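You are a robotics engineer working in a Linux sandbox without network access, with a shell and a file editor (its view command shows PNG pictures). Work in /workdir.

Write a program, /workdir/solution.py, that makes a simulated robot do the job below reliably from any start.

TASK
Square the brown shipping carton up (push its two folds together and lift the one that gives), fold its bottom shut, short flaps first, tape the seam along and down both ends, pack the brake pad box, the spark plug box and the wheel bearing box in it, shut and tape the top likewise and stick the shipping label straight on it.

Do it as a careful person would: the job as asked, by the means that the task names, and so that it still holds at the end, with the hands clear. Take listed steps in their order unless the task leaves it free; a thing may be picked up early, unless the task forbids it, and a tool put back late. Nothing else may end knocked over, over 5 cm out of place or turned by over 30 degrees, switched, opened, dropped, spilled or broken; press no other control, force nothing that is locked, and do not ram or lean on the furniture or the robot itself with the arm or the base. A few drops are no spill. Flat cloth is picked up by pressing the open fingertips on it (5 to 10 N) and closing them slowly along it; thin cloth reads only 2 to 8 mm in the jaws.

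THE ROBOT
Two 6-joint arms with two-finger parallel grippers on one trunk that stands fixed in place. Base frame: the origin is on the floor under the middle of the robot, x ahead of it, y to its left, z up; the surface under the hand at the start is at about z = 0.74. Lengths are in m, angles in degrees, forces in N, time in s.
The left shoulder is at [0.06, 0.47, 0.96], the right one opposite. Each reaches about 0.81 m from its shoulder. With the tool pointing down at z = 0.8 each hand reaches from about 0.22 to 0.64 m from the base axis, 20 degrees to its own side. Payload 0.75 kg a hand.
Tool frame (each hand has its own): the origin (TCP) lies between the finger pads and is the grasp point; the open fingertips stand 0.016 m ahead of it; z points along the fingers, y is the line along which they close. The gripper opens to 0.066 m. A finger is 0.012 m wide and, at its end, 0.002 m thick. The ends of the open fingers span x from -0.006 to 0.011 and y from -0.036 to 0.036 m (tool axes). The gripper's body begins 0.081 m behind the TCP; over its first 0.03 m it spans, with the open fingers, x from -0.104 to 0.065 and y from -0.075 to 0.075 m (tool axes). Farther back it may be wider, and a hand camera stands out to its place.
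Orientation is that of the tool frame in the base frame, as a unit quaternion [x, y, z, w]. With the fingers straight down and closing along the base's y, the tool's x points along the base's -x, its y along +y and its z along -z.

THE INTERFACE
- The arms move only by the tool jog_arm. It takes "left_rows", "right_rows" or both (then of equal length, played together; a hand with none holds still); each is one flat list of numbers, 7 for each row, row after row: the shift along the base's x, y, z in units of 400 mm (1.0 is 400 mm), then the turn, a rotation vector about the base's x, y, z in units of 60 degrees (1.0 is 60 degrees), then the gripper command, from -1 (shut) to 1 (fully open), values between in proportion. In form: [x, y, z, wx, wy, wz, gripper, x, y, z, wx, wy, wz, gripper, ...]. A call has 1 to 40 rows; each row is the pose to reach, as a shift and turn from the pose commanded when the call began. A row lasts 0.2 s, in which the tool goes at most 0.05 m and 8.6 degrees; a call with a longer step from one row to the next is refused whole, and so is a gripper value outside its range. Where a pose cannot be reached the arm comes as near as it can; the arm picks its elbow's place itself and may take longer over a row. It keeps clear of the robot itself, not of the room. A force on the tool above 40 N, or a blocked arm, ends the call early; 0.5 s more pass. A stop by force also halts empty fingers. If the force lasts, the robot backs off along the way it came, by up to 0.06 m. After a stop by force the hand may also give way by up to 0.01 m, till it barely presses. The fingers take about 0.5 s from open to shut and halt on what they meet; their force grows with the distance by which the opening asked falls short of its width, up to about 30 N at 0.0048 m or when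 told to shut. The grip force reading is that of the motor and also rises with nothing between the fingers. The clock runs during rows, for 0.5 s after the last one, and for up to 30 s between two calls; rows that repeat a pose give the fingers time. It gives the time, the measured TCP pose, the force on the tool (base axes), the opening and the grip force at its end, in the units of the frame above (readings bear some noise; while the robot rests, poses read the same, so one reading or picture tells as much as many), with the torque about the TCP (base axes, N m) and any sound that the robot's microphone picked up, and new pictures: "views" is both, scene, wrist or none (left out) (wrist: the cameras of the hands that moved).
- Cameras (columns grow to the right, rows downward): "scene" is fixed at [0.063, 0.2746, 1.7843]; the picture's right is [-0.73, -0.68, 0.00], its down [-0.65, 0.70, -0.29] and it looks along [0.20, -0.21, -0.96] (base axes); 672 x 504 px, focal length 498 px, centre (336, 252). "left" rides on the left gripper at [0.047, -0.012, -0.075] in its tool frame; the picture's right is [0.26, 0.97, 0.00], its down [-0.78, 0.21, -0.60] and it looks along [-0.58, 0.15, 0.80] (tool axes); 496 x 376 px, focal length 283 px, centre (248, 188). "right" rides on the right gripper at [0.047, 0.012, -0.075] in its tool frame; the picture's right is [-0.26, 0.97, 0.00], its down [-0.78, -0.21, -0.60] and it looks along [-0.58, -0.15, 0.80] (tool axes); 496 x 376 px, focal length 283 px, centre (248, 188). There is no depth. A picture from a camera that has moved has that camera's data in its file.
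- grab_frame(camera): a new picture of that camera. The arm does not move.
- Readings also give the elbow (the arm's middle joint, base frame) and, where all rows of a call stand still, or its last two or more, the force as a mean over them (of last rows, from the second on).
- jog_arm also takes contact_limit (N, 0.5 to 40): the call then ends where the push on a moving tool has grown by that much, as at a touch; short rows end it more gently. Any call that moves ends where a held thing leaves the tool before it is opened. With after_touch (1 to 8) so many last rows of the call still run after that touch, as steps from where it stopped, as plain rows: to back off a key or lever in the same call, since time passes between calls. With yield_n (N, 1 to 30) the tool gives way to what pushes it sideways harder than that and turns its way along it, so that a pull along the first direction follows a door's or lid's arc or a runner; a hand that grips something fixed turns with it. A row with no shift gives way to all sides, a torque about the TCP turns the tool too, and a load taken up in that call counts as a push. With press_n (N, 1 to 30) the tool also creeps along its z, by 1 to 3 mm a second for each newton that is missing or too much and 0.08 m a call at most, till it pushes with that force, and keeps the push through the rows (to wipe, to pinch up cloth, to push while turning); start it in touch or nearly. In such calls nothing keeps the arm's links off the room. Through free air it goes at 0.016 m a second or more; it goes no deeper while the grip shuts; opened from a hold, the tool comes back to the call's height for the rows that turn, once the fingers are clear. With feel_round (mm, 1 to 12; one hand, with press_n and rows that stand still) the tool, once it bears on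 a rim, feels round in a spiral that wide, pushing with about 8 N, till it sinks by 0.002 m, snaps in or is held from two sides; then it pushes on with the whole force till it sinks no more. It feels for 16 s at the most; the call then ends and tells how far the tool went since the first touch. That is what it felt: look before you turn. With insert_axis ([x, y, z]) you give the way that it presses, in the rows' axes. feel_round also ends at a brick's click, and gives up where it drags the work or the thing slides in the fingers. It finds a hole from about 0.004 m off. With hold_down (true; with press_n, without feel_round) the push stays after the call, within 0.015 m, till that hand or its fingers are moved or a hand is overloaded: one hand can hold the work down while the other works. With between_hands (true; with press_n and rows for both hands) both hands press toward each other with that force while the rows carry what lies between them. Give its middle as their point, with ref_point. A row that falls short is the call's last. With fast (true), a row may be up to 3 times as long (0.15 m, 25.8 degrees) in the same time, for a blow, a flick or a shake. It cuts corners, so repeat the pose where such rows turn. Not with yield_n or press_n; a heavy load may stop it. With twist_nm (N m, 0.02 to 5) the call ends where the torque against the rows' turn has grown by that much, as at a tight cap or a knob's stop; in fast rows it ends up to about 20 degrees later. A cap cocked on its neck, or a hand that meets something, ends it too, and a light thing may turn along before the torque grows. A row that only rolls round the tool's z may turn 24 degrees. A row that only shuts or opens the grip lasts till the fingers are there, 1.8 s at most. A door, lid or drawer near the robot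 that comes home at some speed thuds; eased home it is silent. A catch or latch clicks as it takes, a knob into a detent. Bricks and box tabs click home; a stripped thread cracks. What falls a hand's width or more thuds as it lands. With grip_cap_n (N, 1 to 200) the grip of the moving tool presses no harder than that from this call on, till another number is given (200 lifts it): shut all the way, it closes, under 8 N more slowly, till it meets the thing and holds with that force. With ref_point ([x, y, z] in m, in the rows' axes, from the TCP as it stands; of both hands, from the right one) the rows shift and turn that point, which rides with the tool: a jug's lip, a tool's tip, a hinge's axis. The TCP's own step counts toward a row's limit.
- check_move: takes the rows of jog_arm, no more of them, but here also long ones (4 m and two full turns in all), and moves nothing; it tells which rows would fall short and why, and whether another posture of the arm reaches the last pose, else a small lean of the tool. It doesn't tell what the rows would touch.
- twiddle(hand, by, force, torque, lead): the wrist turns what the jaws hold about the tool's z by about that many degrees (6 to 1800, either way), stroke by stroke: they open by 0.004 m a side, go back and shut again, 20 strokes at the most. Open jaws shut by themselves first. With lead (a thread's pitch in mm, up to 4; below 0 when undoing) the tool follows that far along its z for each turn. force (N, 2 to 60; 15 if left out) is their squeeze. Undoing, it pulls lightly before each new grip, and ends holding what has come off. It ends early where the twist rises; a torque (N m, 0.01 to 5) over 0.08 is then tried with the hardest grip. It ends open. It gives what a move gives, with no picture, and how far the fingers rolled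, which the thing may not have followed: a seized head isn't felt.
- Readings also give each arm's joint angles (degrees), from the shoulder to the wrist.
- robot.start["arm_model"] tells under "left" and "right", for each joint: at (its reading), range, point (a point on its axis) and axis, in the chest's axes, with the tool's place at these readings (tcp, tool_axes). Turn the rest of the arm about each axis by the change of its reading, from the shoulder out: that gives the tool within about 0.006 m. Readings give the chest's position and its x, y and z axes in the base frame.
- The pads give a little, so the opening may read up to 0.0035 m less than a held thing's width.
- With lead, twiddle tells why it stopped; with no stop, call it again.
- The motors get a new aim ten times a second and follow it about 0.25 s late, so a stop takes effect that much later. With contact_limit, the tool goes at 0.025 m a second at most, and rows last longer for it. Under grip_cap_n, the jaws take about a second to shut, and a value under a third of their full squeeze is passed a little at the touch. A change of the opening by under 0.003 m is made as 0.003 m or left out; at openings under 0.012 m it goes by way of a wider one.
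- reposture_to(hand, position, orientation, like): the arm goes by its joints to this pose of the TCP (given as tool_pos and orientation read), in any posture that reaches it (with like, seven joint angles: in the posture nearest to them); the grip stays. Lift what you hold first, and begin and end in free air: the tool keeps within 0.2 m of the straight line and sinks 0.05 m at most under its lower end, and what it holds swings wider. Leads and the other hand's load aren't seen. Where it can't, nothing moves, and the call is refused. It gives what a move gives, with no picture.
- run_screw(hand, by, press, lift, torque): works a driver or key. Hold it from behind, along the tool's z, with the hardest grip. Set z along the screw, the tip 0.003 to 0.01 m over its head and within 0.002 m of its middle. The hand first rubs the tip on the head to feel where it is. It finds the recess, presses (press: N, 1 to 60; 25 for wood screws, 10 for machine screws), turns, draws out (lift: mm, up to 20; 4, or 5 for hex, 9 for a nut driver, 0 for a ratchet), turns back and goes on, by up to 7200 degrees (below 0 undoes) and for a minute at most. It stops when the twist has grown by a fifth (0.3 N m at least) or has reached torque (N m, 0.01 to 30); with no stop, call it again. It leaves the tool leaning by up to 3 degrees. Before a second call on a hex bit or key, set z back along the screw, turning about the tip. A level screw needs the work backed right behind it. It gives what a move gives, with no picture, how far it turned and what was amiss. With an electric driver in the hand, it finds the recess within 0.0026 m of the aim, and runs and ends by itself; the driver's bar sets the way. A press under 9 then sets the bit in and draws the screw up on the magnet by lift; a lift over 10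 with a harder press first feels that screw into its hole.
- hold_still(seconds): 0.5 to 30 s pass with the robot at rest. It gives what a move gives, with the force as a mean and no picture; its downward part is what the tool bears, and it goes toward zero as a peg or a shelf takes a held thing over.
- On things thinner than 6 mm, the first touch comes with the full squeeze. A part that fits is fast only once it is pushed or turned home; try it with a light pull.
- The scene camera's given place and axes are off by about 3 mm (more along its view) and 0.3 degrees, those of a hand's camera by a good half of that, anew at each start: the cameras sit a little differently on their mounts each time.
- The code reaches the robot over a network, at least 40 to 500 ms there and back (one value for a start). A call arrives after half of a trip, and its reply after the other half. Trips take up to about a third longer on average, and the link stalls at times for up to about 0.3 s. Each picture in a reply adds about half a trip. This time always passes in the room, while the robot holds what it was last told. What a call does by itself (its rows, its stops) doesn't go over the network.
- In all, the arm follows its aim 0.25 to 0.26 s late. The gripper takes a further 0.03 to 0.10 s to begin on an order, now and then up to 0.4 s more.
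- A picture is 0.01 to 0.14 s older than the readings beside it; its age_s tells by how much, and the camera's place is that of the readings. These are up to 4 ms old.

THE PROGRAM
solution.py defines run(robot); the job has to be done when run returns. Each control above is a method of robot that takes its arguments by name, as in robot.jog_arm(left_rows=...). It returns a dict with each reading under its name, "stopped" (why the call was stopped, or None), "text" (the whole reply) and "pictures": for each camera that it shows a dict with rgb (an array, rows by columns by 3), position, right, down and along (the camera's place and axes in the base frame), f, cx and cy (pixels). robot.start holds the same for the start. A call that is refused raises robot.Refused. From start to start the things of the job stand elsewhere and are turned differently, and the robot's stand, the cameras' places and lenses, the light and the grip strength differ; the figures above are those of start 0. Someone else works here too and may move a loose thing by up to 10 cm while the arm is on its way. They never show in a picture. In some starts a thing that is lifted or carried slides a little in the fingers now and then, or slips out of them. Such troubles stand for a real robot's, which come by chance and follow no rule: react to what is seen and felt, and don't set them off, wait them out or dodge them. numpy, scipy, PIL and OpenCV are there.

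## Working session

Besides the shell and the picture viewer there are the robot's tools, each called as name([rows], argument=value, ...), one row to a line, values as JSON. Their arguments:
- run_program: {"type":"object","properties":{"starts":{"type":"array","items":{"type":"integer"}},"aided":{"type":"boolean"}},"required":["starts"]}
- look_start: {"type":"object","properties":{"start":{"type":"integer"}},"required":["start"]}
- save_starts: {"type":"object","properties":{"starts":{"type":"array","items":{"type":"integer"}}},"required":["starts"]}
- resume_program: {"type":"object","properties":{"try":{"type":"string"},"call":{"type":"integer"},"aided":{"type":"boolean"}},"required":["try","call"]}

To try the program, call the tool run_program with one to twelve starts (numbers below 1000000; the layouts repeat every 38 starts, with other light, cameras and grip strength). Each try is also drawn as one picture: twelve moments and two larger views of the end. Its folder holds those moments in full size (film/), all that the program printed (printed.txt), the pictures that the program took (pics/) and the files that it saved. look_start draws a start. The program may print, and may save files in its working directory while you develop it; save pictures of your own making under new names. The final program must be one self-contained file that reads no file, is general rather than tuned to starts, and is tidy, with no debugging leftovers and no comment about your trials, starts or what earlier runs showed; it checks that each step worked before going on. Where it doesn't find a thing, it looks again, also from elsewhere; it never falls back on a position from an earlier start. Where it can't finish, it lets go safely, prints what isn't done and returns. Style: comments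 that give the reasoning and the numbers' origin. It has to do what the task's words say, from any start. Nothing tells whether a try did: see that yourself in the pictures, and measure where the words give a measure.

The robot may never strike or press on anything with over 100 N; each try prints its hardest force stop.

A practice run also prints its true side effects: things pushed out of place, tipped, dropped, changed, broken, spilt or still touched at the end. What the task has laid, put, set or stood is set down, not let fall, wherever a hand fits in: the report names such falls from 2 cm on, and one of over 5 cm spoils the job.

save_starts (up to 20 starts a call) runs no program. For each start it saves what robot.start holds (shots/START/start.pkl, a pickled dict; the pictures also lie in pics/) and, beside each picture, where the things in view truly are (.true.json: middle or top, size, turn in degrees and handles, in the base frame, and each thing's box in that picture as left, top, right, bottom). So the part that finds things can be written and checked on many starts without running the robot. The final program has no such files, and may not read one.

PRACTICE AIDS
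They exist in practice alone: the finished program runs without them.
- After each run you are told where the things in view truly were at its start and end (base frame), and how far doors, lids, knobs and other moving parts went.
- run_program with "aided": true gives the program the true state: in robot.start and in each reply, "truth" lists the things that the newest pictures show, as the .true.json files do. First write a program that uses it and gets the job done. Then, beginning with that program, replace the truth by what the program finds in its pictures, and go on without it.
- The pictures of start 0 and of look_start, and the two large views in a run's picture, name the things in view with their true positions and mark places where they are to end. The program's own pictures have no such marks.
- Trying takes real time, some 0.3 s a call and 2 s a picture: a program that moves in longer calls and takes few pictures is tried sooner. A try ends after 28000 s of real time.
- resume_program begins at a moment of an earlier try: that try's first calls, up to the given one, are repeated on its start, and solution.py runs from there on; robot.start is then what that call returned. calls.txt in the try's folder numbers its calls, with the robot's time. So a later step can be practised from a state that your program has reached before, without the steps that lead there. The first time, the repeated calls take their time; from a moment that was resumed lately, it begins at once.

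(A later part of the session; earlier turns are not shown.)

```bash
cd /workdir && cat src/p1_arms.py
```

```text
import functools
import math
import re

import cv2
import numpy as np
from scipy import ndimage, optimize
from scipy.spatial.transform import Rotation

X, Y, Z = np.eye(3)
TABLE = 0.74
OPEN = 0.066


class Trouble(Exception):
    """A step did not go as it should."""


class Halted(Trouble):
    """The robot ended a move early."""


# ------------------------------------------------------------------ geometry

def unit(v):
    return np.asarray(v, float) / np.linalg.norm(v)


def rot(axis, degrees):
    return Rotation.from_rotvec(unit(axis) * math.radians(degrees)).as_matrix()


def sin(degrees):
    return math.sin(math.radians(degrees))


def cos(degrees):
    return math.cos(math.radians(degrees))


def heading(degrees):
    return np.array([cos(degrees), sin(degrees), 0.0])


def azimuth(v):
    return math.degrees(math.atan2(v[1], v[0]))


def wrap(degrees, period=360.0):
    return (degrees + period / 2) % period - period / 2


def turn_between(a, b):
    """Rotation vector, in degrees, that takes orientation a to b."""
    return np.degrees(Rotation.from_matrix(b @ a.T).as_rotvec())


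def turned(axes, by):
    return Rotation.from_rotvec(np.radians(by)).as_matrix() @ axes


DOWN = np.diag([-1.0, 1.0, -1.0])
TIP = np.array([0.0, 0.0, 0.0155])      # the ends of the shut fingers, in the tool frame


def tilt(toward, lean, roll=0.0):
    """Fingers leaning off straight down so that they point toward an azimuth.
    Roll 0: jaws side by side, camera underneath; +-90: one jaw over the other."""
    return rot(Z, toward) @ rot(Y, -lean) @ DOWN @ rot(Z, roll)


def at(point, axes, offset=TIP):
    """The tool pose that puts a point of the tool at a place."""
    return np.asarray(point, float) - axes @ offset, axes


def jaw(axes, toward, back=0.0, opening=OPEN):
    """The tool-frame place of the end of that open finger which lies toward a direction;
    with back, of a point that far up its outer face, which slopes by 24 degrees."""
    return np.array([0, (opening / 2 + 0.445 * back) * np.sign(axes[:, 1] @ toward), TIP[2] - back])


# ------------------------------------------------------------------ the arms

# Link lengths and joint ranges as robot.start["arm_model"] gives them.
UPPER, FORE, HAND, ELBOW_OFFSET = 0.3059, 0.300, 0.1998, 11.31
REACH = UPPER + FORE - 0.013        # of the wrist, short of a straight elbow
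JOINT_RANGE = np.array([[-175, 175], [-104, 70], [2, 178], [-175, 175], [-105, 126], [-175, 175]])
# How far each joint stays behind its command by friction (degrees) and how far it gives
# (degrees per N m). These and the weights in Arm.sag are fitted to the joints' readings.
FRICTION = np.array([0.27, 0.50, 0.42, 0.11, 0.11, 0.28])
SOFTNESS = np.array([0.82, 0.30, 0.30, 0.75, 0.30, 2.0])


def joint_room(q):
    return np.minimum(q - JOINT_RANGE[:, 0], JOINT_RANGE[:, 1] - q).min()


class Arm:
    """One arm's readings, and a model of it that tells which command brings the tool to a pose
    with a given push. The joints are so soft (up to 6 mm for each newton) that a push is best
    made by adding the joints' give to the command."""

    def __init__(self, name, reading):
        self.name = name
        self.side = 1 if name == 'left' else -1
        self.shoulder = np.array([0.06, 0.47 * self.side, 0.96])
        self.read(reading)
        self.grip = self.width
        self.slack = np.zeros(6)
        self.push = np.zeros(3)         # the force that the tool is to exert,
        self.contact = TIP              # at this point of the tool
        self.load, self.load_at = 0.0, np.zeros(3)
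        self.holding = None
        self.learn()

    def read(self, reading):
        self.pos = np.array(reading[self.name + '_tool_pos'], float)
        self.axes = Rotation.from_quat(reading[self.name + '_orientation']).as_matrix()
        self.force = np.array(reading[self.name + '_wrist_force'], float)
        self.width = reading[self.name + '_width']
        q = np.delete(reading[self.name + '_joint angles'], 2).astype(float)
        q[[0, 3, 5]] *= -self.side      # the left arm counts its rolling joints the other way
        self.joints = self.inverse(self.pos, self.axes, q)

    def point(self):
        return self.pos + self.axes @ self.contact

    def lag(self):
        """How far the contact point stays behind its aim."""
        return self.aim[0] + self.aim[1] @ self.contact - self.point()

    def forward(self, q):
        waist = rot(Z, q[0])
        fore = waist @ rot(Y, q[1] + q[2])
        axes = fore @ rot(Z, q[3]) @ rot(Y, q[4]) @ rot(Z, q[5])
        elbow = self.shoulder + UPPER * (waist @ rot(Y, q[1] + ELBOW_OFFSET))[:, 2]
        return elbow + FORE * fore[:, 2] + HAND * axes[:, 2], axes

    def inverse(self, pos, axes, near=None):
        w = pos - HAND * axes[:, 2] - self.shoulder
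        d = min(np.linalg.norm(w), UPPER + FORE - 1e-6)
        waist = azimuth(w)
        pitch = math.degrees(math.atan2(math.hypot(w[0], w[1]), w[2]))
        upper = pitch - math.degrees(math.acos((UPPER ** 2 + d * d - FORE ** 2) / (2 * UPPER * d)))
        fore = pitch + math.degrees(math.acos((FORE ** 2 + d * d - UPPER ** 2) / (2 * FORE * d)))
        m = (rot(Z, waist) @ rot(Y, fore)).T @ axes
        wrist = np.degrees([math.atan2(m[1, 2], m[0, 2]), math.acos(np.clip(m[2, 2], -1, 1)),
                            math.atan2(m[2, 1], -m[2, 0])])
        if near is not None:            # the wrist reaches each orientation in two ways
            both = [near[3:] + wrap(c - near[3:]) for c in (wrist, wrist * [1, -1, 1] + [180, 0, 180])]
            wrist = min(both, key=lambda c: np.abs(c - near[3:]).sum())
        return np.r_[waist, upper - ELBOW_OFFSET, fore - upper + ELBOW_OFFSET, wrist]

    def within_reach(self, pos, axes, *rest, about=np.zeros(3)):
        """The same pose, with the hand leaning about one of its points till the wrist can get there."""
        for _ in range(100):
            wrist = pos - HAND * axes[:, 2] - self.shoulder
            if np.linalg.norm(wrist) <= REACH:
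                break
            pos, axes = at(pos + axes @ about, rot(np.cross(axes[:, 2], wrist), 0.5) @ axes, about)
        return (pos, axes, *rest)

    def posture(self, poses):
        """The joint angles for the first of these poses from which the arm can follow them all,
        and the room in degrees that is left to the joints' ends on the way."""
        q = self.inverse(*poses[0][:2])
        choices = []
        for first in (q, np.r_[q[:3], wrap(q[3:] * [1, -1, 1] + [180, 0, 180])]):
            now, room = first, np.inf
            for pose in poses:
                now = self.inverse(*pose[:2], now)
                room = min(room, joint_room(now))
            choices.append((first, room))
        return min(choices, key=lambda c: abs(c[0][3]) + 50 * max(0, 8 - c[1]))

    def sag(self, q):
        """Degrees to add to each joint to make up for the arm's weight."""
        upper, fore, roll, bend = q[1] + ELBOW_OFFSET, q[1] + q[2], q[3], q[4]
        elbow, wrist = UPPER * sin(upper), FORE * sin(fore)
        hand = HAND * (sin(fore) * cos(bend) + cos(fore) * cos(roll) * sin(bend))
        return np.array([0, -2.9 * elbow - 1.8 * wrist - 1.3 * hand, -1.8 * wrist - 1.0 * hand,
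                         2.5 * HAND * sin(fore) * sin(roll) * sin(bend),
                         -1.6 * HAND * (cos(fore) * sin(bend) + sin(fore) * cos(roll) * cos(bend)), 0])

    def levers(self, q, offset):
        """Metres that a point of the tool moves for a radian of each joint."""
        places = np.array([pos + axes @ offset for pos, axes in map(self.forward, q + 0.01 * np.eye(7, 6, -1))])
        return (places[1:] - places[0]) / math.radians(0.01)

    def give(self):
        """Metres that the contact point gives for each newton, as a matrix."""
        levers = self.levers(self.joints, self.contact)
        return levers.T @ np.diag(np.radians(SOFTNESS)) @ levers

    def lead(self, q, slack, push):
        """The command under which the joints come to rest at q."""
        q = q + self.sag(q) + slack
        if push.any():
            q = q + SOFTNESS * (self.levers(q, self.contact) @ push)
        if self.load:
            q = q + SOFTNESS * self.levers(q, self.load_at)[:, 2] * self.load
        return self.forward(q)

    def follow(self, pos, axes, before):
        """The joint angles for the next pose of a path. With the wrist nearly straight, its two rolling
        joints would whirl against each other, and the robot gives up. One can stand in for the other
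        there, so they are kept slow and off their ends at the cost of a slight turn of the hand."""
        q = self.inverse(pos, axes, before)
        pace, limit = 8 + abs(q[4]), 172 - 30 / (1 + abs(q[4]))
        roll = np.clip(q[3], before[3] - pace, before[3] + pace)
        last = q[5] + (q[3] - roll) * cos(q[4])
        roll = np.clip(roll + (last - np.clip(last, -limit, limit)) * cos(q[4]), -limit, limit)
        eased = np.r_[q[:3], roll, q[4] * cos(q[3] - roll), np.clip(q[5] + (q[3] - roll) * cos(q[4]), -limit, limit)]
        eased = np.clip(eased, *(JOINT_RANGE + [2, -2]).T)
        if not np.allclose(eased, q): CLIPS.append((self.name, np.round(q), np.round(eased)))  # DEBUG
        return q if np.allclose(eased, q) else self.shift_to(pos, eased)

    def steps(self, path):
        """Commands for a dense path of (pos, axes, opening, push)."""
        before, slack, out = self.inverse(*self.aim, self.joints), self.slack, []
        for pos, axes, grip, push in path:
            q = self.follow(pos, axes, before)
            slack = np.clip(slack + 15 * (q - before), -FRICTION, FRICTION)
            before = q
            out.append((*self.lead(q, slack, push), grip, push, slack, self.forward(q)))
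        return out

    def shift_to(self, pos, q):
        """Bring the tool to a place by the shoulder and elbow alone, keeping off their ends and
        keeping the wrist from over the shoulder, where the arm would whirl round."""
        now = q.copy()
        for _ in range(6):
            pos = pos + max(0, 0.09 - UPPER * sin(now[1] + ELBOW_OFFSET) - FORE * sin(now[1] + now[2])) * heading(now[0])
            levers = self.levers(now, np.zeros(3))[:3]
            now[:3] += np.degrees(np.linalg.solve(levers @ levers.T + 0.002 * np.eye(3), levers @ (pos - self.forward(now)[0])))
            now = np.clip(now, np.minimum(q, JOINT_RANGE[:, 0] + 20), np.maximum(q, JOINT_RANGE[:, 1] - 20))
        return now

    def way_to(self, pos, q):
        """Poses that take the tool to a place in a straight line while the wrist's joints turn
        evenly to those of q. Unlike an even turn of the tool, this can pass a straight wrist."""
        start = self.inverse(*self.aim, self.joints)
        count = math.ceil(max(np.abs(q - start).sum() / 9, np.linalg.norm(pos - self.aim[0]) / 0.04, 1))
        return [self.forward(self.shift_to(self.aim[0] + f * (pos - self.aim[0]), start + f * (q - start)))
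                for f in np.arange(1, count + 1) / count]

    def learn(self):
        """In free air, whatever is left between aim and reading is an error in the estimate of
        the robot's command, from which all rows count."""
        self.command = self.lead(self.joints, self.slack, self.push)
        self.aim = (self.pos, self.axes)

    def rebase(self):
        """After a stop the robot takes the measured pose as its command."""
        self.command = self.aim = (self.pos, self.axes)
        self.push = np.zeros(3)
        self.slack = np.clip(-self.sag(self.joints), -FRICTION, FRICTION)


class Rig:
    """Moves both arms along waypoints (pos, axes, opening, push); None keeps a value."""

    def __init__(self, robot):
        self.robot = robot
        self.left, self.right = self.arms = Arm('left', robot.start), Arm('right', robot.start)
        self.heard = []
        self.time = robot.start['time_s']  # DEBUG

    def note(self, reading):
        for arm in self.arms:
            arm.read(reading)
        self.heard += re.findall(r'\w+', ' '.join(re.findall(r'heard: (.*)', reading['text'])))
        self.time = reading['time_s']  # DEBUG
        remark(reading)  # DEBUG

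    def move(self, paths, speed=0.15, turn=35.0, touching=False, wait=0, **options):
        if not paths:
            return
        paths = {a: [w] if isinstance(w, tuple) else list(w) for a, w in paths.items()}
        dense = {a: [] for a in paths}
        now = {a: (*a.aim, a.grip, a.push) for a in paths}
        for i in range(max(map(len, paths.values()))):
            goal = {a: tuple(old if new is None else np.asarray(new, float)
                             for old, new in zip(now[a], (*w[min(i, len(w) - 1)], None, None, None)))
                    for a, w in paths.items()}
            turns = {a: turn_between(now[a][1], goal[a][1]) for a in paths}
            seconds = max(max(np.linalg.norm(goal[a][0] - now[a][0]) / speed, np.linalg.norm(turns[a]) / turn,
                              np.linalg.norm(goal[a][3] - now[a][3]) / 15) for a in paths)
            count = max(1, math.ceil(seconds / 0.2 - 1e-6))
            for a in paths:
                for f in np.arange(1, count + 1) / count:
                    pos, grip, push = (now[a][k] + f * (goal[a][k] - now[a][k]) for k in (0, 2, 3))
                    dense[a].append(a.within_reach(pos, turned(now[a][1], f * turns[a]), grip, push))
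            now = goal
        self.play({a: a.steps(dense[a] + dense[a][-1:] * wait) for a in paths}, options)
        if not touching:
            for a in paths:
                a.learn()

    def play(self, wanted, options, patience=4):
        clips()  # DEBUG
        steps, last = {a: [] for a in wanted}, {a: a.command for a in wanted}
        for row in zip(*wanted.values()):       # a row may be 0.05 m and 8.6 degrees long
            row = dict(zip(wanted, row))
            turns = {a: turn_between(last[a][1], row[a][1]) for a in row}
            count = max(math.ceil(max(np.linalg.norm(row[a][0] - last[a][0]) / 0.049,
                                      np.linalg.norm(turns[a]) / 8.5, 0.1)) for a in row)
            for a in row:
                steps[a] += [(last[a][0] + f * (row[a][0] - last[a][0]), turned(last[a][1], f * turns[a]), *row[a][2:])
                             for f in np.arange(1, count + 1) / count]
            last = row
        total, first = len(next(iter(steps.values()))), 0
        while first < total:
            end = first + 1                     # a call takes 40 rows, and turns of under 180 degrees
            while end < min(total, first + 40) and all(
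                    np.linalg.norm(turn_between(a.command[1], steps[a][end][1])) < 170 for a in steps):
                end += 1
            rows = {a.name + '_rows': [float(x) for pos, axes, grip, *_ in steps[a][first:end]
                                       for x in (*(pos - a.command[0]) / 0.4, *turn_between(a.command[1], axes) / 60,
                                                 np.clip(2 * grip / OPEN - 1, -1, 1))] for a in steps}
            reading = self.robot.jog_arm(**rows, **options)
            self.note(reading)
            short = re.search(r'(left|right) hand out of reach.*?row (\d+).*', reading['text'])
            if short:
                end = first + int(short.group(2))
            for a in steps:
                pos, axes, a.grip, a.push, a.slack, a.aim = steps[a][end - 1]
                a.command = (pos, axes)
            if reading['stopped']:
                for a in steps:
                    a.rebase()
                why = str(reading['stopped'])
                if 'left the tool' not in why or any(a.holding and a.name + ' hand' in why for a in steps):
                    raise Halted(why)
                row = first + int(re.search(r'row (\d+)', why).group(1)) - 1        # nothing was meant to be held
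                return self.play({a: steps[a][min(row, total - 1):] for a in steps}, options, patience)
            if short:                           # that ended the call; the rows after it may well be reached
                getattr(self, short.group(1)).learn()
                if not patience:
                    raise Halted(short.group())
                return self.play({a: steps[a][end:] for a in steps}, options, patience - 1)
            first = end

    def travel(self, goals, above=0.0):
        """Go through free air to the first of each arm's poses, in a posture that suits them all.
        The hand may roll right round on the way; it has done so when it is that far above the pose."""
        goals = {a: [a.within_reach(*pose) for pose in ([g] if isinstance(g, tuple) else g)] for a, g in goals.items()}
        postures = {a: a.posture(g)[0] for a, g in goals.items()}

        def go(height):
            self.move({a: [(*pose, *g[0][2:3]) for pose in a.way_to(g[0][0] + height * Z, postures[a])] for a, g in goals.items()},
                      speed=0.25, turn=42)

        go(above)
        for a, q in postures.items():
            if abs(q[4]) > 15 and abs(a.joints[3] - q[3]) > 90:     # the wrist went round the other way
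                print('REPOSTURE', a.name, np.round(a.joints), np.round(q))  # DEBUG
                self.note(self.robot.reposture_to(
                    hand=a.name, position=a.command[0].tolist(), orientation=Rotation.from_matrix(a.command[1]).as_quat().tolist(),
                    like=np.insert(q * [-a.side, 1, 1, -a.side, 1, -a.side], 2, 0).tolist()))
                a.learn()
        if above:
            go(0)

    def hoist(self, arm, height):
        """Raise a hand by the shoulder and elbow alone."""
        self.move({arm: arm.way_to(arm.aim[0] + height * Z, arm.joints)}, speed=0.2)

    def place(self, paths, within=0.0012, **options):
        """Move through free air, and correct until the readings are on the last waypoint."""
        self.move(paths, **options)
        goals = {a: (w if isinstance(w, tuple) else w[-1])[:2] for a, w in paths.items()}
        for limit in (0.03, 0.015, 0.012, 0.01):
            miss = {a: np.linalg.norm(g[0] - a.pos) for a, g in goals.items()}
            if max(miss.values()) > limit:
                raise Halted('a hand does not get to its place')
            if max(miss.values()) > within and limit > 0.01:
                self.move({a: g for a, g in goals.items() if miss[a] > within})

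    def grip(self, arm, opening, newtons=200):
        self.move({arm: (None, None, opening)}, touching=True, wait=6 if newtons < 200 else 4, grip_cap_n=newtons)

    def wait(self, seconds):
        self.note(self.robot.hold_still(seconds=seconds))

    def look(self, camera='scene'):
        reading = self.robot.grab_frame(camera=camera)
        self.last = reading  # DEBUG
        return reading['pictures'][camera]
```

```bash
cd /workdir && cat src/dbg.py src/p2_things.py src/dbg_eyes.py
```

```text
# ---- debug helpers
import pickle, traceback
np.set_printoptions(linewidth=200, suppress=True, precision=4)
CLIPS = []; SHOTS = []; DATA = []
def clips():
    if CLIPS:
        c = max(CLIPS, key=lambda c: np.abs(c[1] - c[2]).max())
        if np.abs(c[1] - c[2]).max() > 12: print('CLIP', len(CLIPS), c[0][0], c[1][3:].astype(int), c[2][3:].astype(int))
        CLIPS.clear()
def remark(r):
    rem = [l for l in r['text'].split('\n') if l and not l.startswith(('left_', 'right_', 'chest', 'time_s', 'left joints', 'right joints', 'stops so far', 'heard: rip', 'heard: snap'))]
    if rem: print('REMARK', r['time_s'], rem)
def short_names(r):
    return {t['name'].replace('brown shipping carton', 'C').replace(' flap', '').replace('bottom', 'bot').replace('C ', ''): t for t in r.get('truth', [])}
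def truth(rig, cam='scene'):
    r = rig.robot.grab_frame(camera=cam); SHOTS.append((cam, np.asarray(r['pictures'][cam]['position']).tolist(), int(np.asarray(r['pictures'][cam]['rgb'], int).sum()), r.get('truth')))
    return short_names(r)
def corner(T):
    for k, f in (('left wall', 0), ('right wall', 0), ('back wall', 1)):
        if k in T: return 180 - T[k]['now'] if f else T[k]['now']
def state(rig, cam='scene', names=(), T=None):
    T = T or truth(rig, cam); c = T.get('C', {})
    print('  t', rig.time, 'ang', corner(T), c.get('centre'), 'yaw', c.get('yaw'), 'tilt', c.get('tilt'), {k: round(v['now']) for k, v in sorted(T.items()) if k.endswith(('top', 'bot')) and abs(v['now']) > 2},
          [(k[:5], v.get('centre'), v.get('yaw'), v.get('tilt')) for k, v in T.items() if any(n in k for n in names)] or '')
    return T
def show(*arms):
    for a in arms: print(' ', a.name[0], 'lag', np.round(a.lag() * 1000).astype(int), 'F', np.round(a.force).astype(int), 'at', np.round(a.point(), 3), 'q', np.round(a.joints).astype(int), end='')
    print()
def resumed(rig):
    for a in rig.arms:
        if rig.robot.start[a.name + '_grasp_force'] > 8: a.grip = 0
def guarded(f):
    def run(robot):
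        try: f(robot)
        except Exception: print(traceback.format_exc()[-900:])
        pickle.dump(SHOTS, open('truths.pkl', 'wb')); pickle.dump(DATA, open('data.pkl', 'wb')); print('\n' * 3 + ' ' * 3000)
    return run


# ------------------------------------------------------------------ the things

# The carton, measured in pictures: half the distances between its hinges, the height of its
# walls, the depth of its flaps and the thickness of its board.
HALF_LONG, HALF_WIDE, WALL, FLAP, BOARD = 0.120, 0.085, 0.101, 0.086, 0.004
# Heights of the long flaps' hinges while it stands on its open top flaps, and on its shut bottom.
BOTTOM_UP, UPRIGHT = TABLE + FLAP + WALL + 0.0005, TABLE + WALL + 0.002
FLOOR = TABLE + 2 * BOARD
BOXES = {'brake pad box': (0.082, 0.052, 0.030), 'spark plug box': (0.088, 0.044, 0.024),
         'wheel bearing box': (0.054, 0.054, 0.024)}
FLAT_SPAN, FLAT_DEPTH = HALF_LONG + HALF_WIDE, WALL / 2 + FLAP     # half its size while it lies flat
LABEL, FEEDER, FEEDER_BEHIND = (0.114, 0.076), (0.118, 0.120, 0.075), 0.026
# The tape gun lies on its side plate. Its frame: x from the handle to the head, z up.
GUN_MIDDLE = TABLE + 0.029
GUN_GRIP, GUN_ROLLER, GUN_WEIGHT = np.array([-0.042, -0.017, -0.002]), np.array([0.1415, -0.0485, 0]), 3.3
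GUN_HUB, HUB_RADIUS, ROLL_RADIUS, ROLLER_RADIUS, TAPE_WIDTH = np.array([0.037, 0.008]), 0.037, 0.055, 0.012, 0.048


class Spot:
    """Where a thing stands: its middle and the azimuth of its length. Called with distances
    along it and across it and a height, it gives that point."""

    def __init__(self, centre, yaw):
        self.centre, self.yaw = np.array([centre[0], centre[1], 0.0]), yaw
        self.u, self.v, self.axes = heading(yaw), heading(yaw + 90), rot(Z, yaw)

    def __call__(self, along, across, height):
        return self.centre + along * self.u + across * self.v + height * Z

    def __repr__(self):  # DEBUG
        return f'({self.centre[0]:.4f},{self.centre[1]:.4f},{self.yaw:.1f})'  # DEBUG

    def moved(self, along, across=0.0, turn=0.0):
        return Spot(self(along, across, 0), self.yaw + turn)

    def toward(self, other, share):
        return Spot(self.centre + share * (other.centre - self.centre), self.yaw + share * (other.yaw - self.yaw))

    def facing(self, yaw, period=180):
        """The same place, named by that one of its equal turns which is nearest to yaw."""
        return Spot(self.centre, yaw + wrap(self.yaw - yaw, period))


def on_flap(carton, out, hinge, angle, radius, gap=BOARD):
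    """A point just outside the flap on the side toward out, and the flap's normal there.
    The angle counts inward from upright. The short flaps hinge one board lower."""
    short = abs(out @ carton.u) > 0.5
    normal = sin(angle) * Z + cos(angle) * out
    point = carton(0, 0, hinge - BOARD * short) + (HALF_LONG if short else HALF_WIDE) * out
    return point + radius * (cos(angle) * Z - sin(angle) * out) + gap * normal, normal


def corners(x, y, z):
    return np.array(np.meshgrid(x, y, z)).reshape(3, -1).T


def hand_shape(opening):
    """Points on the hand, in the tool frame: the tapering fingers, their rail, the motor and
    the two lumps beside it."""
    fingers = [corners([-0.006 - 0.25 * b, 0.002, 0.009 + 0.25 * b], np.outer([-1, 1], [opening / 2, opening / 2 + 0.003 + 0.42 * b]),
                       [TIP[2] - b]) for b in np.linspace(0, 0.07, 6)]
    return np.vstack(fingers + [corners([-0.025, 0, 0.025], np.linspace(-0.075, 0.075, 7), [-0.081, -0.106]),
                                corners([-0.104, -0.082, -0.06], [-0.021, 0.021], [-0.105, -0.135]),
                                corners([0.037, 0.062], [-0.025, 0, 0.025], [-0.065, -0.088]),
                                corners([-0.032, 0.032], [-0.032, 0.032], [-0.14, -0.18, -0.225])])


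class Block:
    """A box-shaped obstacle."""

    def __init__(self, spot, length, width, top, foot=TABLE):
        self.middle = spot(0, 0, (top + foot) / 2)
        self.axes = np.c_[spot.u, spot.v, Z]
        self.half = np.array([length, width, top - foot]) / 2

    def distance(self, points):
        """From the nearest of these points; below zero inside."""
        beyond = np.abs((points - self.middle) @ self.axes) - self.half
        return (np.linalg.norm(np.maximum(beyond, 0), axis=-1) + np.minimum(beyond.max(axis=-1), 0)).min()


# The robot's own platform ends at x = 0.16 and z = 0.83, and the robot keeps its hands 21 mm off it.
PLATFORM = Block(Spot((-0.119, 0), 0), 0.6, 1.6, 0.845)


def blocks(name, spot):
    """The room that a thing takes up."""
    if name in BOXES:
        return [Block(spot, *BOXES[name][:2], TABLE + BOXES[name][2])]
    if name == 'label':
        return [Block(spot, *LABEL, TABLE + FEEDER[2], TABLE + FEEDER[2] - 0.002),
                Block(spot.moved(FEEDER_BEHIND), *FEEDER[:2], TABLE + FEEDER[2])]
    top = 2 * GUN_MIDDLE - TABLE
    return [Block(spot.moved(-0.089, -0.017), 0.128, 0.024, GUN_MIDDLE + 0.013), Block(spot.moved(0.12, -0.03), 0.07, 0.066, top)] + [
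        Block(spot.moved(*GUN_HUB, turn), 0.104, 0.058, top) for turn in (0, 60, 120)]


def clearance(points, obstacles):
    return min(block.distance(points) for block in obstacles)


def hand_points(pos, axes, opening=OPEN, *_):
    return pos + hand_shape(opening) @ axes.T
def _check(self, what, cam='scene', *names):
    print('--', what, end=' '); show(*self.arms); state(self.rig, cam, names)
def _check_gun(self, what, top):
    c, R = self.carton, self.right; T = truth(self.rig); g = T.get('red tape gun'); F = np.c_[c.u, c.v, Z]
    G = R.axes @ self.seat.T; I = lambda x: ' '.join('%d' % round(v) for v in x); true = ''
    mid = [np.array(T[k]['centre']) + 0.122 * c.u * np.sign((c.centre - T[k]['centre']) @ c.u) for k in ('left wall', 'right wall') if k in T]
    if mid: self.mid = mid[0] * [1, 1, 0]
    mid = getattr(self, 'mid', c.centre)
    if g:
        d = unit(np.array(g['centre']) - g['handles'][0]); z = G[:, 2] * [1, 1, 0]; z = unit(z) * sin(g.get('tilt', 90)) + Z * cos(g.get('tilt', 90)); z = unit(z - d * (z @ d)); Gt = np.c_[d, np.cross(z, d), z] @ rot(Z, -10.3)
        place = (g['centre'] + Gt @ GUN_ROLLER - mid - top * Z) @ F
        true = 'TRUE %s psi %.0f hv %.0f t%d' % (I(1000 * (g['centre'] + Gt @ GUN_ROLLER - mid - top * Z) @ F), math.degrees(math.atan2(Gt[:, 0] @ c.u, -Gt[2, 0])), 1000 * (g['handles'][0] - mid) @ c.v, g.get('tilt', 0))
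    print('--', what if isinstance(what, str) else I(np.array(what) * [1000, 1000, 1, 1, 1, 1, 1000][:len(what)]), '| rol', I(1000 * (R.point() - c(0, 0, top)) @ F), '| F', I(R.force @ F), '|',
          true, ('box ' + I(1000 * (mid - c.centre) @ F[:, :2])) * isinstance(what, str), 'w%.1f' % (1000 * R.width), ''.join(h[0] for h in self.rig.heard), 'o', I(turn_between(R.aim[1], R.axes) @ F))
    return place if g else None
Job.check, Job.check_gun = _check, _check_gun
def face(d, o, a, b, w, h, px=0.0005):
    i, j = np.meshgrid(np.arange(w / px), np.arange(h / px)); P = o + i[..., None] * px * a + j[..., None] * px * b - d['position']
    z = P @ d['along']; return cv2.remap(np.ascontiguousarray(d['rgb']), (d['cx'] + d['f'] * (P @ d['right']) / z - 0.5).astype('f4'), (d['cy'] + d['f'] * (P @ d['down']) / z - 0.5).astype('f4'), cv2.INTER_CUBIC)
KEPT = [0]
def keep(view, bodies):
    im = cv2.resize(view.rgb[..., ::-1], None, fx=2, fy=2, interpolation=cv2.INTER_CUBIC); P = np.vstack(bodies); a, b, t, n = view.outline(bodies)
    for p in view.pixels(P[a] + t * (P[b] - P[a])): cv2.circle(im, (int(2 * p[0] + 1), int(2 * p[1] + 1)), 1, (255, 255, 0), -1)
    if im.shape[1] > 1000:
        c = np.clip(np.int32(2 * view.pixels(P.mean(0))), [248, 188], [im.shape[1] - 248, im.shape[0] - 188]); im = im[c[1] - 188:c[1] + 188, c[0] - 248:c[0] + 248]
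    else: im = cv2.resize(im, None, fx=0.5, fy=0.5, interpolation=cv2.INTER_AREA)
    KEPT[0] += 1; cv2.imwrite('fit%02d.jpg' % KEPT[0], im)
def _report(self, name, spot, share, corner_=None):
    T = short_names(self.rig.last); t = None; more = ''
    if name == 'carton':
        yaw = next((T[k]['yaw'] for k in ('C', 'inside') if k in T), None)
        for p, q in (('left wall', 'right wall'), ('C', 'back wall')):
            if p in T and q in T and yaw is not None: t = Spot((np.array(T[p]['centre']) + T[q]['centre']) / 2, yaw); break
        more = 'corner %.1f true %s' % (corner_, corner(T)) + ' ' + str({k: round(v['now']) for k, v in sorted(T.items()) if k.endswith(('top', 'bot')) and abs(v['now']) > 2})
    elif name == 'lying':
        more = 'corner %.1f true %s' % (corner_, corner(T))
        if 'C' in T: t = Spot(T['C']['centre'], T['C']['yaw'])
    else:
        k = {'gun': 'red tape gun', 'label': 'shipping label'}.get(name, name)
        if k in T: t = Spot(T[k]['centre'], T[k]['yaw'] + 90 * (name == 'label'))
    print('SEE', name[:6], spot, '%.2f' % share, '' if t is None else 'err %.0f %.0f %.0f' % (*(1000 * (spot.centre - t.centre)[:2]), wrap(spot.yaw - t.yaw, 90)), more)
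def _show_tape(self, view):
    c, top = self.carton, self.hinge + BOARD; KEPT[0] += 1
    cv2.imwrite('fit%02d.jpg' % KEPT[0], face(self.rig.last['pictures']['scene'], c(-0.2, 0.15, top), c.u, -c.v, 0.3968, 0.3008, 0.0008)[..., ::-1])
Job.report, Job.show_tape, Job.keep = _report, _show_tape, staticmethod(keep)
def do(job, first=0, last=99):
    for what, step in job.steps()[first:last]:
        print('=====', what, job.rig.time); step()
```

```bash
cd /workdir && cat src/p3_eyes.py
```

```text
# ------------------------------------------------------------------ seeing

# Colours as the logarithms of red over green, blue over green and green, less those of the green
# table. That takes out the light and each camera's cast. Read off pictures of the things.
TONES = {'table': [(0, 0, 0), (0, 0, -0.8)], 'card': [(0.43, -0.08, -0.15), (0.42, -0.06, -0.8)], 'tape': [(0.63, -0.36, -0.3)],
         'red': [(1.15, 0.14, -0.8), (0.7, 0.2, -0.2)], 'yellow': [(0.36, -0.95, 0.3), (0.28, -0.5, 0.2)],
         'blue': [(-0.3, 0.8, -0.5), (0.0, 0.55, -0.1)], 'white': [(0.21, 0.24, 0.5)], 'dark': [(0.2, 0.28, -0.8)]}
TAPE_COLOURS = ['tape', 'yellow', 'red']       # from near by, its gloss and its shadows differ that much
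BOX_COLOURS = {'brake pad box': 'red', 'spark plug box': 'yellow', 'wheel bearing box': 'blue'}


class View:
    """A picture, sorted by colour, with its camera. Where it shows too little of the table,
    some points on the card have to be given."""

    def __init__(self, picture, card=None):
        self.eye = np.array(picture['position'], float)
        self.axes = np.array([picture[k] for k in ('right', 'down', 'along')], float)
        self.focal, self.middle = picture['f'], np.array([picture['cx'], picture['cy']]) - 0.5
        logs = np.log(cv2.GaussianBlur(np.asarray(picture['rgb'], np.float32), (0, 0), 0.7) + 4)
        tone = np.dstack([logs[..., 0] - logs[..., 1], logs[..., 2] - logs[..., 1], logs[..., 1]])
        if card is None:
            sample = tone[::4, ::4].reshape(-1, 3)
            sample = sample[sample[:, 2] > 3.6]
            green = sample[:, 0] + 0.5 * sample[:, 1] + 0.5 * np.abs(sample[:, 1] - sample[:, 0] + 0.16)
            table = np.median(sample[green < np.percentile(green, 12)], axis=0)
            for _ in range(2):
                table = np.median(sample[np.linalg.norm(sample[:, :2] - table[:2], axis=1) < 0.12], axis=0)
        else:
            table = np.median([self.sample(tone[..., k], card) for k in range(3)], axis=1) - TONES['card'][0]
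        self.tone = tone - table
        self.rgb = np.asarray(picture['rgb'])  # DEBUG
        self.unlike = {name: np.min([np.linalg.norm((self.tone - t) * [1, 1, 0.25], axis=2) for t in tones], axis=0)
                       for name, tones in TONES.items()}

    def mask(self, *names):
        """For each pixel, from 0 to 1, how far it has one of these colours rather than another."""
        own = np.min([self.unlike[n] for n in names], axis=0)
        other = np.min([d for n, d in self.unlike.items() if n not in names], axis=0)
        return np.clip(0.5 + (other - own) / 0.3, 0, 1).astype(np.float32)

    def pixels(self, points):
        seen = (points - self.eye) @ self.axes.T
        return self.middle + self.focal * seen[..., :2] / np.maximum(seen[..., 2:], 0.01)

    def sample(self, mask, points):
        return lookup(mask, self.pixels(points))

    def plan(self, mask, spot, along, across, height):
        """The mask as seen from straight above, on a grid of distances from a spot."""
        return self.sample(mask, spot(0, 0, height) + np.multiply.outer(along, spot.u)[:, None] + np.multiply.outer(across, spot.v))

    def search(self, parts, turns):
        """The spot at which a thing matches best, and how well, from 0 to 1. Each part is a mask,
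        the height at which it lies, and a function that tells whether a place is on it or in the
        margin round it (1 and -1)."""
        step, origin = 0.005, Spot((0, 0), 0)
        xs, ys = np.arange(0.1, 0.85, step), np.arange(-0.7, 0.7, step)
        plans = [self.plan(mask, origin, xs, ys, height) for mask, height, _ in parts]
        x, y = np.mgrid[-56:57, -56:57] * step
        best = -np.inf, None
        for yaw in turns:
            score = 0
            for plan, (_, _, shape) in zip(plans, parts):
                kernel = shape(x * cos(yaw) + y * sin(yaw), y * cos(yaw) - x * sin(yaw))
                kernel = (kernel > 0) / np.sum(kernel > 0) - (kernel < 0) / max(np.sum(kernel < 0), 1)
                score = score + cv2.filter2D(plan, -1, kernel, borderType=cv2.BORDER_CONSTANT) / len(parts)
            i, j = np.unravel_index(score.argmax(), score.shape)
            best = max(best, (score[i, j], Spot((xs[i], ys[j]), yaw)), key=lambda b: b[0])
        return best[::-1]

    def outline(self, bodies, hidden=np.zeros(3)):
        """Points on the outline of convex bodies, each given by its corners: the two corners
        that a point lies between, how far along, and the outward normal in the picture.
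        The side that faces in the direction hidden is left out."""
        cover, rows, first = np.zeros(self.tone.shape[:2], np.float32), [], 0
        for body in bodies:
            seen = self.pixels(body)
            hull = cv2.convexHull(seen.astype(np.float32), returnPoints=False)[:, 0]
            cv2.fillConvexPoly(cover, np.int32(np.clip(seen[hull], -2000, 2000) * 16), 1, shift=4)
            for a, b in zip(hull, np.roll(hull, 1)):
                run = seen[b] - seen[a]
                count = min(int(np.linalg.norm(run) / 2.5), 40)
                for share in (np.arange(count) + 0.5) / max(count, 1):
                    normal = unit([run[1], -run[0]])
                    normal *= np.sign(normal @ (seen[a] - seen.mean(axis=0)))
                    rows.append((first + a, first + b, share, *normal, *(seen[a] + share * run + 2 * normal)))
            first += len(body)
        rows = np.array(rows).reshape(-1, 7)
        rows = rows[(lookup(1 - cover, rows[:, 5:]) > 0.5) & (rows[:, 3:5] @ self.axes[:2] @ hidden < 0.3)]
        return rows[:, 0].astype(int), rows[:, 1].astype(int), rows[:, 2:3], rows[:, 3:5]

    def fit(self, mask, bodies, guess, spread, reach, **options):
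        """Shift the figures of bodies(*figures) till the outline lies on the mask's edges. Spread is
        how far each figure may be off; reach, in m, how far edges are sought at first. Gives the
        figures and the share of the outline that was found where it should be."""
        figures, change = np.array(guess, float), np.zeros(len(guess))
        scale = self.focal / np.linalg.norm(np.vstack(bodies(*figures)).mean(axis=0) - self.eye)
        for window in np.geomspace(max(reach * scale, 3), 2.5, 6):
            a, b, share, normals = self.outline(bodies(*figures), **options)
            if len(a) < 10:
                return figures, 0.0

            def places(figures):
                points = np.vstack(bodies(*figures))
                return self.pixels(points[a] + share * (points[b] - points[a]))

            offsets, now = np.arange(-window - 2, window + 2.1, 0.25), places(figures)
            profile = lookup(mask, now[:, None] + offsets[:, None] * normals[:, None])
            step = ndimage.correlate1d(profile, np.r_[np.linspace(0, 1, 8), 0, np.linspace(-1, 0, 8)] / 4, axis=1)[:, 8:-8]
            found = offsets[8:-8][(step - 0.25 * np.abs(offsets[8:-8]) / window).argmax(axis=1)]
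            good = step.max(axis=1) > 0.4
            edges = now + found[:, None] * normals

            def misses(change):
                return np.r_[((places(guess + change * spread) - edges) * normals).sum(axis=1)[good], change]

            change = optimize.least_squares(misses, change, loss='cauchy', f_scale=window / 3, max_nfev=8).x
            figures = guess + change * spread
        return figures, np.sum(np.abs(misses(change)[:-len(change)]) < 1.5) / len(a)

    def best_line(self, image, ends, reach):
        """The line along which an image is greatest, up to reach pixels beside that between two
        points: a pixel on it, its normal, and the image's mean there."""
        start, end = self.pixels(ends)
        normal, offsets = unit((end - start)[::-1] * [1, -1]), np.arange(-reach, reach + 1.0)[:, None]
        starts, stops = start + offsets * normal, end + offsets * normal
        score = np.mean([lookup(image, starts[:, None] * (1 - f) + stops * f) for f in np.linspace(0, 1, 50)], axis=0)
        i, j = np.unravel_index(score.argmax(), score.shape)
        return starts[i], unit((stops[j] - starts[i])[::-1] * [1, -1]), score[i, j]

    def settle_on(self, carton, top, ahead, taped):
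        """Correct the pose of a camera that looks along the shut flaps (ahead: 1, back: -1), from the end
        of the carton and the dark line of the seam, or the tape's edges. Tells whether these were seen."""
        def falling(image, ends, outward):
            away = unit(np.diff(self.pixels(ends[0] + np.outer([0, 0.01], outward)), axis=0)[0])
            return -np.tensordot(away[::-1], np.gradient(cv2.GaussianBlur(image, (0, 0), 1.5)), 1)

        light = self.tone[..., 2].astype(np.float32)
        bare, card = (self.mask(*colours) * np.clip(2.5 * (light + 1.3), 0, 1) for colours in (['card'], ['card', *TAPE_COLOURS]))
        rim = np.array([carton(ahead * (HALF_LONG + 0.002), across, top) for across in (-0.055, 0.055)])
        lines = [(rim, *self.best_line(falling(card if ahead > 0 else bare, rim, Z), rim, 40), 0.025)]
        if taped:
            orange, inside = np.clip(self.tone[..., 0] - self.tone[..., 1], 0.4, 1), cv2.erode(cv2.blur(card, (5, 5)), np.ones((9, 9)))
            for side in (-1, 1):
                edge = np.array([carton(along, side * TAPE_WIDTH / 2, top) for along in ((-0.03, 0.07) if ahead > 0 else (-0.05, -0.105))])
                lines.append((edge, *self.best_line(falling(orange, edge, side * carton.v) * inside, edge, 60), 0.012))
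        else:
            seam = np.array([carton(along, 0, top) for along in (-0.05, 0.05)])
            groove = np.minimum(cv2.morphologyEx(light, cv2.MORPH_BLACKHAT, np.ones((13, 13))), 0.6) * cv2.blur(card, (21, 21))
            lines.append((seam, *self.best_line(cv2.GaussianBlur(groove, (0, 0), 1), seam, 80), 0.12))
        eye, axes, spread = self.eye, self.axes, np.array([0.008, 0.008, 0.003, 4, 4, 4])

        def misses(figures):
            self.eye, self.axes = eye + figures[:3], turned(axes.T, figures[3:]).T
            return np.hstack([(self.pixels(ends) - pixel) @ normal / 1.5 for ends, pixel, normal, *_ in lines] + [figures / spread])

        figures = optimize.least_squares(misses, np.zeros(6), x_scale=spread).x
        print('seam', np.round(figures[:3] * 1000), np.round(figures[3:], 1), np.round([l[3] for l in lines], 2), round(np.linalg.norm(misses(figures)), 1))  # DEBUG
        keep(self, [np.vstack([l[0], l[0] + 1e-4]) for l in lines])  # DEBUG
        seen = np.linalg.norm(misses(figures)) < 5 and all(strength > least for *_, strength, least in lines)
        if not seen:
            self.eye, self.axes = eye, axes
        return seen

    def fit_pose(self, colours, bodies, point, spread, frame=np.eye(3), shifts=None):
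        """How far these bodies have to shift, and to turn about a point, to match the picture.
        The spread, the other shifts to begin from and the turn are in the axes of the frame."""
        def moved(*figures):
            return [point + frame @ figures[:3] + (body - point) @ turned(np.eye(3), frame @ figures[3:]).T for body in bodies]

        mask, best = self.mask(*colours), (None, -1)
        for first in [np.zeros(3)] + (shifts or [0.022 * heading(a) for a in range(0, 360, 60)]):
            best = max(best, self.fit(mask, moved, np.r_[first, 0, 0, 0], spread, 0.02), key=lambda fit: fit[1])
            if best[1] > 0.78:
                break
        figures, share = best
        print('close', np.round(figures[:3] * 1000), np.round(figures[3:], 1), round(share, 2))  # DEBUG
        keep(self, moved(*figures))  # DEBUG
        return frame @ figures[:3], figures[3:], share * (np.linalg.norm(figures[:3]) < 0.05)


def lookup(image, pixels):
    return ndimage.map_coordinates(image, np.moveaxis(pixels[..., ::-1], -1, 0), order=1)


def oblong(length, width, margin, along=0.0, across=0.0):
    def shape(x, y):
        beyond = np.maximum(np.abs(x - along) - length / 2, np.abs(y - across) - width / 2)
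        return 2 * (beyond < 0) - 1 * (beyond < margin)
    return shape


def ring(inner, outer):
    def shape(x, y):
        radius = np.hypot(x - GUN_HUB[0], y - GUN_HUB[1])
        return 1 * ((radius >= inner) & (radius < outer))
    return shape


def cuboid(spot, length, width, foot, top):
    return spot.centre + corners([-length / 2, length / 2], [-width / 2, width / 2], [foot, top]) @ rot(Z, spot.yaw).T


def lying_bodies(x, y, yaw, corner):
    """The carton on its side. The spot is the middle of the wall that lies on the table."""
    spot, rise = Spot((x, y), yaw), 2 * HALF_WIDE * (cos(corner) * X + sin(corner) * Z)
    base = corners([-HALF_LONG, HALF_LONG], [-FLAT_DEPTH, FLAT_DEPTH], [TABLE + BOARD])
    base[:, 0] += np.sign(base[:, 0]) * max(BOARD * sin(corner), 0.001)
    return [spot.centre + np.vstack([base - BOARD * sin(corner) * Z, base + rise + BOARD * sin(corner) * Z]) @ rot(Z, yaw).T]


def carton_bodies(spot, corner, hinge, short, long):
    """The four walls down to the table, and the upper flaps at their angles from upright."""
    side, end = spot.u, heading(spot.yaw + corner)
    bodies = []
    for out, half, run, length, angle, top in ((side, HALF_LONG, end, HALF_WIDE, short, hinge - BOARD),
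                                               (end, HALF_WIDE, side, HALF_LONG, long, hinge)):
        for sign in (-1, 1):
            crease = spot(0, 0, top) + sign * (half + BOARD) * out + np.outer([-1, 1], (length + 0.002) * run)
            bodies += [np.vstack([crease, crease + (TABLE - top) * Z]),
                       np.vstack([crease, crease + FLAP * (cos(angle) * Z - sin(angle) * sign * out)])]
    return bodies + [np.vstack(bodies[::2])] * (hinge == UPRIGHT)       # with its bottom shut, the table doesn't show inside


def gun_bodies(x, y, yaw, rise=0.0):
    """The red parts of the gun: its handle and the hub of its roll."""
    spot = Spot((x, y), yaw)
    hub = np.array([spot(GUN_HUB[0] + HUB_RADIUS * cos(a), GUN_HUB[1] + HUB_RADIUS * sin(a), 0.796) for a in range(0, 360, 20)])
    return [cuboid(spot.moved(-0.089, -0.017), 0.128, 0.022, GUN_MIDDLE - 0.014, GUN_MIDDLE + 0.014) + rise * Z, hub + rise * Z]


def tape_bodies():
    """The roll, the tape that runs from it, and the roller, in the gun's frame from the roller."""
    def drum(centre, radius):
        return np.array([np.r_[centre[:2], z] + radius * heading(a) for a in range(0, 360, 15) for z in (-TAPE_WIDTH / 2, TAPE_WIDTH / 2)])

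    roller = drum(GUN_ROLLER, ROLLER_RADIUS)
    return [body - GUN_ROLLER for body in (drum(GUN_HUB, ROLL_RADIUS), np.vstack([roller, drum(GUN_HUB + 0.05 * heading(45)[:2], 0.005)]))]


def find_lying(view):
    """The carton on its side, the angle between its walls, and how much of its outline fits."""
    card, best = view.mask('card'), (None, None, -1)
    for corner in (2, 30, 60, 90, 115):
        rise, run = 2 * HALF_WIDE * sin(corner), 2 * HALF_WIDE * cos(corner)
        shape = oblong(2 * HALF_LONG + abs(run), 2 * FLAT_DEPTH, 0.025, run / 2)
        spot, _ = view.search([(card, TABLE + BOARD + rise / 2, shape)], range(-132, -47, 6))
        (x, y, yaw, found), share = view.fit(card, lying_bodies, (*spot.centre[:2], spot.yaw, corner), (0.03, 0.03, 10, 1 + corner / 4), 0.03)
        best = max(best, (Spot((x, y), yaw), max(found, 2), share), key=lambda b: b[2])
        if share > 0.82:
            break
    keep(view, lying_bodies(*best[0].centre[:2], best[0].yaw, best[1]))  # DEBUG
    return best


def find_standing(view, near, hinge, flaps):
    """The standing carton, the angle between its walls, and how much of its outline fits."""
    card, best = view.mask('card', 'tape'), (None, None, -1)

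    def bodies(x, y, yaw, corner, long):
        return carton_bodies(Spot((x, y), yaw), corner, hinge, flaps[0], long)

    for along, across, turn in [(0, 0, 0), (0, 0, -20), (0, 0, 20), (0.05, 0, 0), (-0.05, 0, 0), (0, 0.05, 0), (0, -0.05, 0), (0, 0, -45), (0, 0, 45), (0, 0, 90)]:
        start = near.moved(along, across, turn)
        (x, y, yaw, corner, _), share = view.fit(card, bodies, (*start.centre[:2], start.yaw, 90, flaps[1]), (0.04, 0.04, 15, 12, 3), 0.04)
        best = max(best, (Spot((x, y), yaw), corner, share), key=lambda b: b[2])
        if best[2] > 0.8:
            break
    return best


def find_on_end(view, near):
    """The carton standing on an end wall, with its open top facing away from the robot."""
    def bodies(x, y, yaw, shear, flaps):
        spot = Spot((x, y), yaw)
        body = cuboid(spot.moved(flaps / 2), WALL + FLAP + BOARD + flaps, 2 * (HALF_WIDE + BOARD), TABLE, TABLE + 2 * (HALF_LONG + BOARD))
        return [body + shear * np.outer(body[:, 2] - TABLE - HALF_LONG, spot.v)]

    starts = [near.moved(along, 0, 12) for along in (0.03, -0.02, 0.08)]
    figures, share = max((view.fit(view.mask('card', 'tape'), bodies, (*start.centre[:2], start.yaw, 0, 0), (0.04, 0.04, 15, 0.05, 0.004), 0.04)
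                          for start in starts), key=lambda fit: fit[1])
    keep(view, bodies(*figures)); print('on end', np.round(figures, 3), share)  # DEBUG
    return Spot(figures[:2], figures[2]), share


def taped(view, start, end, across):
    """The share of a narrow band between two points that shows the colour of tape."""
    band = np.linspace(start, end, 50)[:, None] + np.outer(np.linspace(-0.008, 0.008, 5), across)
    print('strip', np.mean(view.sample(view.mask('tape'), band) > 0.5))  # DEBUG
    return np.mean(view.sample(view.mask('tape'), band) > 0.5)


def find_roller(view, carton, place):
    """The roller of the raked gun, seen from the front, and how well it matches: a patch of tape,
    the bare black rubber over it, and the tape that comes from the roll over that."""
    across, up = np.meshgrid(np.arange(-70, 71), np.arange(-50, 61), indexing='ij')       # in mm
    points = place + 0.008 * carton.u + 0.001 * (across[..., None] * carton.v + up[..., None] * Z)
    front, best = view.sample(view.mask(*TAPE_COLOURS), points), (-1, place)
    a, b = np.mgrid[-40:41, -40:41]
    for slope in range(-15, 16, 3):
        x, y = np.abs(a * cos(slope) + b * sin(slope)), b * cos(slope) - a * sin(slope)
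        on = [(x < 24) & (np.abs(y) < 6.5), (x < 12) & (np.abs(y - 23) < 4)]
        off = [(x < 22) & (np.abs(y - 12) < 4.5), (np.abs(x - 28) < 4) & (np.abs(y - 3) < 3)]
        score = cv2.filter2D(front, -1, (sum(m / m.sum() for m in on) - sum(m / m.sum() for m in off)) / 2, borderType=cv2.BORDER_CONSTANT)
        i, j = np.unravel_index(score.argmax(), score.shape)
        best = max(best, (score[i, j], points[i, j] - 0.008 * carton.u), key=lambda b: b[0])
    return best[::-1]


def find_gun(view):
    red = view.mask('red')
    spot, match = view.search([(red, GUN_MIDDLE + 0.01, oblong(0.128, 0.026, 0.015, -0.089, -0.017)), (red, 0.796, ring(0, 0.035)),
                               (view.mask('tape'), 0.796, ring(0.041, 0.055))], range(-180, 180, 8))
    (x, y, yaw), share = view.fit(red, gun_bodies, (*spot.centre[:2], spot.yaw), (0.02, 0.02, 10), 0.012)
    return Spot((x, y), yaw), share * (match > 0.4)


def find_box(view, name):
    length, width, height = BOXES[name]
    own, printed = view.mask(BOX_COLOURS[name]), view.mask(BOX_COLOURS[name], 'white')
    spot, match = view.search([(own, TABLE + height, oblong(length, width, 0)), (printed, TABLE + height, oblong(length, width, 0.015)),
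                               (view.mask('table'), TABLE + height, lambda x, y: 1 * (oblong(length, width, 0.02)(x, y) < 0))],
                              range(-90, 90, 10))
    (x, y, yaw), share = view.fit(printed, lambda x, y, yaw: [cuboid(Spot((x, y), yaw), length, width, TABLE, TABLE + height)],
                                  (*spot.centre[:2], spot.yaw), (0.02, 0.02, 15), 0.012)
    return Spot((x, y), yaw), share * (match > 0.4)


def find_label(view):
    """Its yaw points from the end that stands out over the feeder to the other."""
    top, white = TABLE + FEEDER[2], view.mask('white')
    spot, match = view.search([(white, top, oblong(*LABEL, 0.02)), (view.mask('dark', 'white'), top, oblong(*FEEDER[:2], 0.03, FEEDER_BEHIND))],
                              range(-180, 180, 8))
    (x, y, yaw), share = view.fit(white, lambda x, y, yaw: [cuboid(Spot((x, y), yaw), *LABEL, top, top)],
                                  (*spot.centre[:2], spot.yaw), (0.02, 0.02, 10), 0.012)
    return Spot((x, y), yaw), share * (match > 0.4)


def find_stuck_label(view, near, top):
    (x, y, yaw), share = view.fit(view.mask('white'), lambda x, y, yaw: [cuboid(Spot((x, y), yaw), *LABEL, top, top)],
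                                  (*near.centre[:2], near.yaw), (0.03, 0.03, 15), 0.03)
    return Spot((x, y), yaw), share


def find_thing(view, name):
    return find_gun(view) if name == 'gun' else find_label(view) if name == 'label' else find_box(view, name)


def find_table_edge(view):
    """The table's front edge runs along y."""
    xs = np.arange(0.1, 0.45, 0.002)
    green = view.plan(view.mask('table'), Spot((0, 0), 0), xs, np.arange(-0.55, 0.55, 0.005), TABLE).mean(axis=1)
    return xs[3 + (green[6:] - green[:-6]).argmax()]
```

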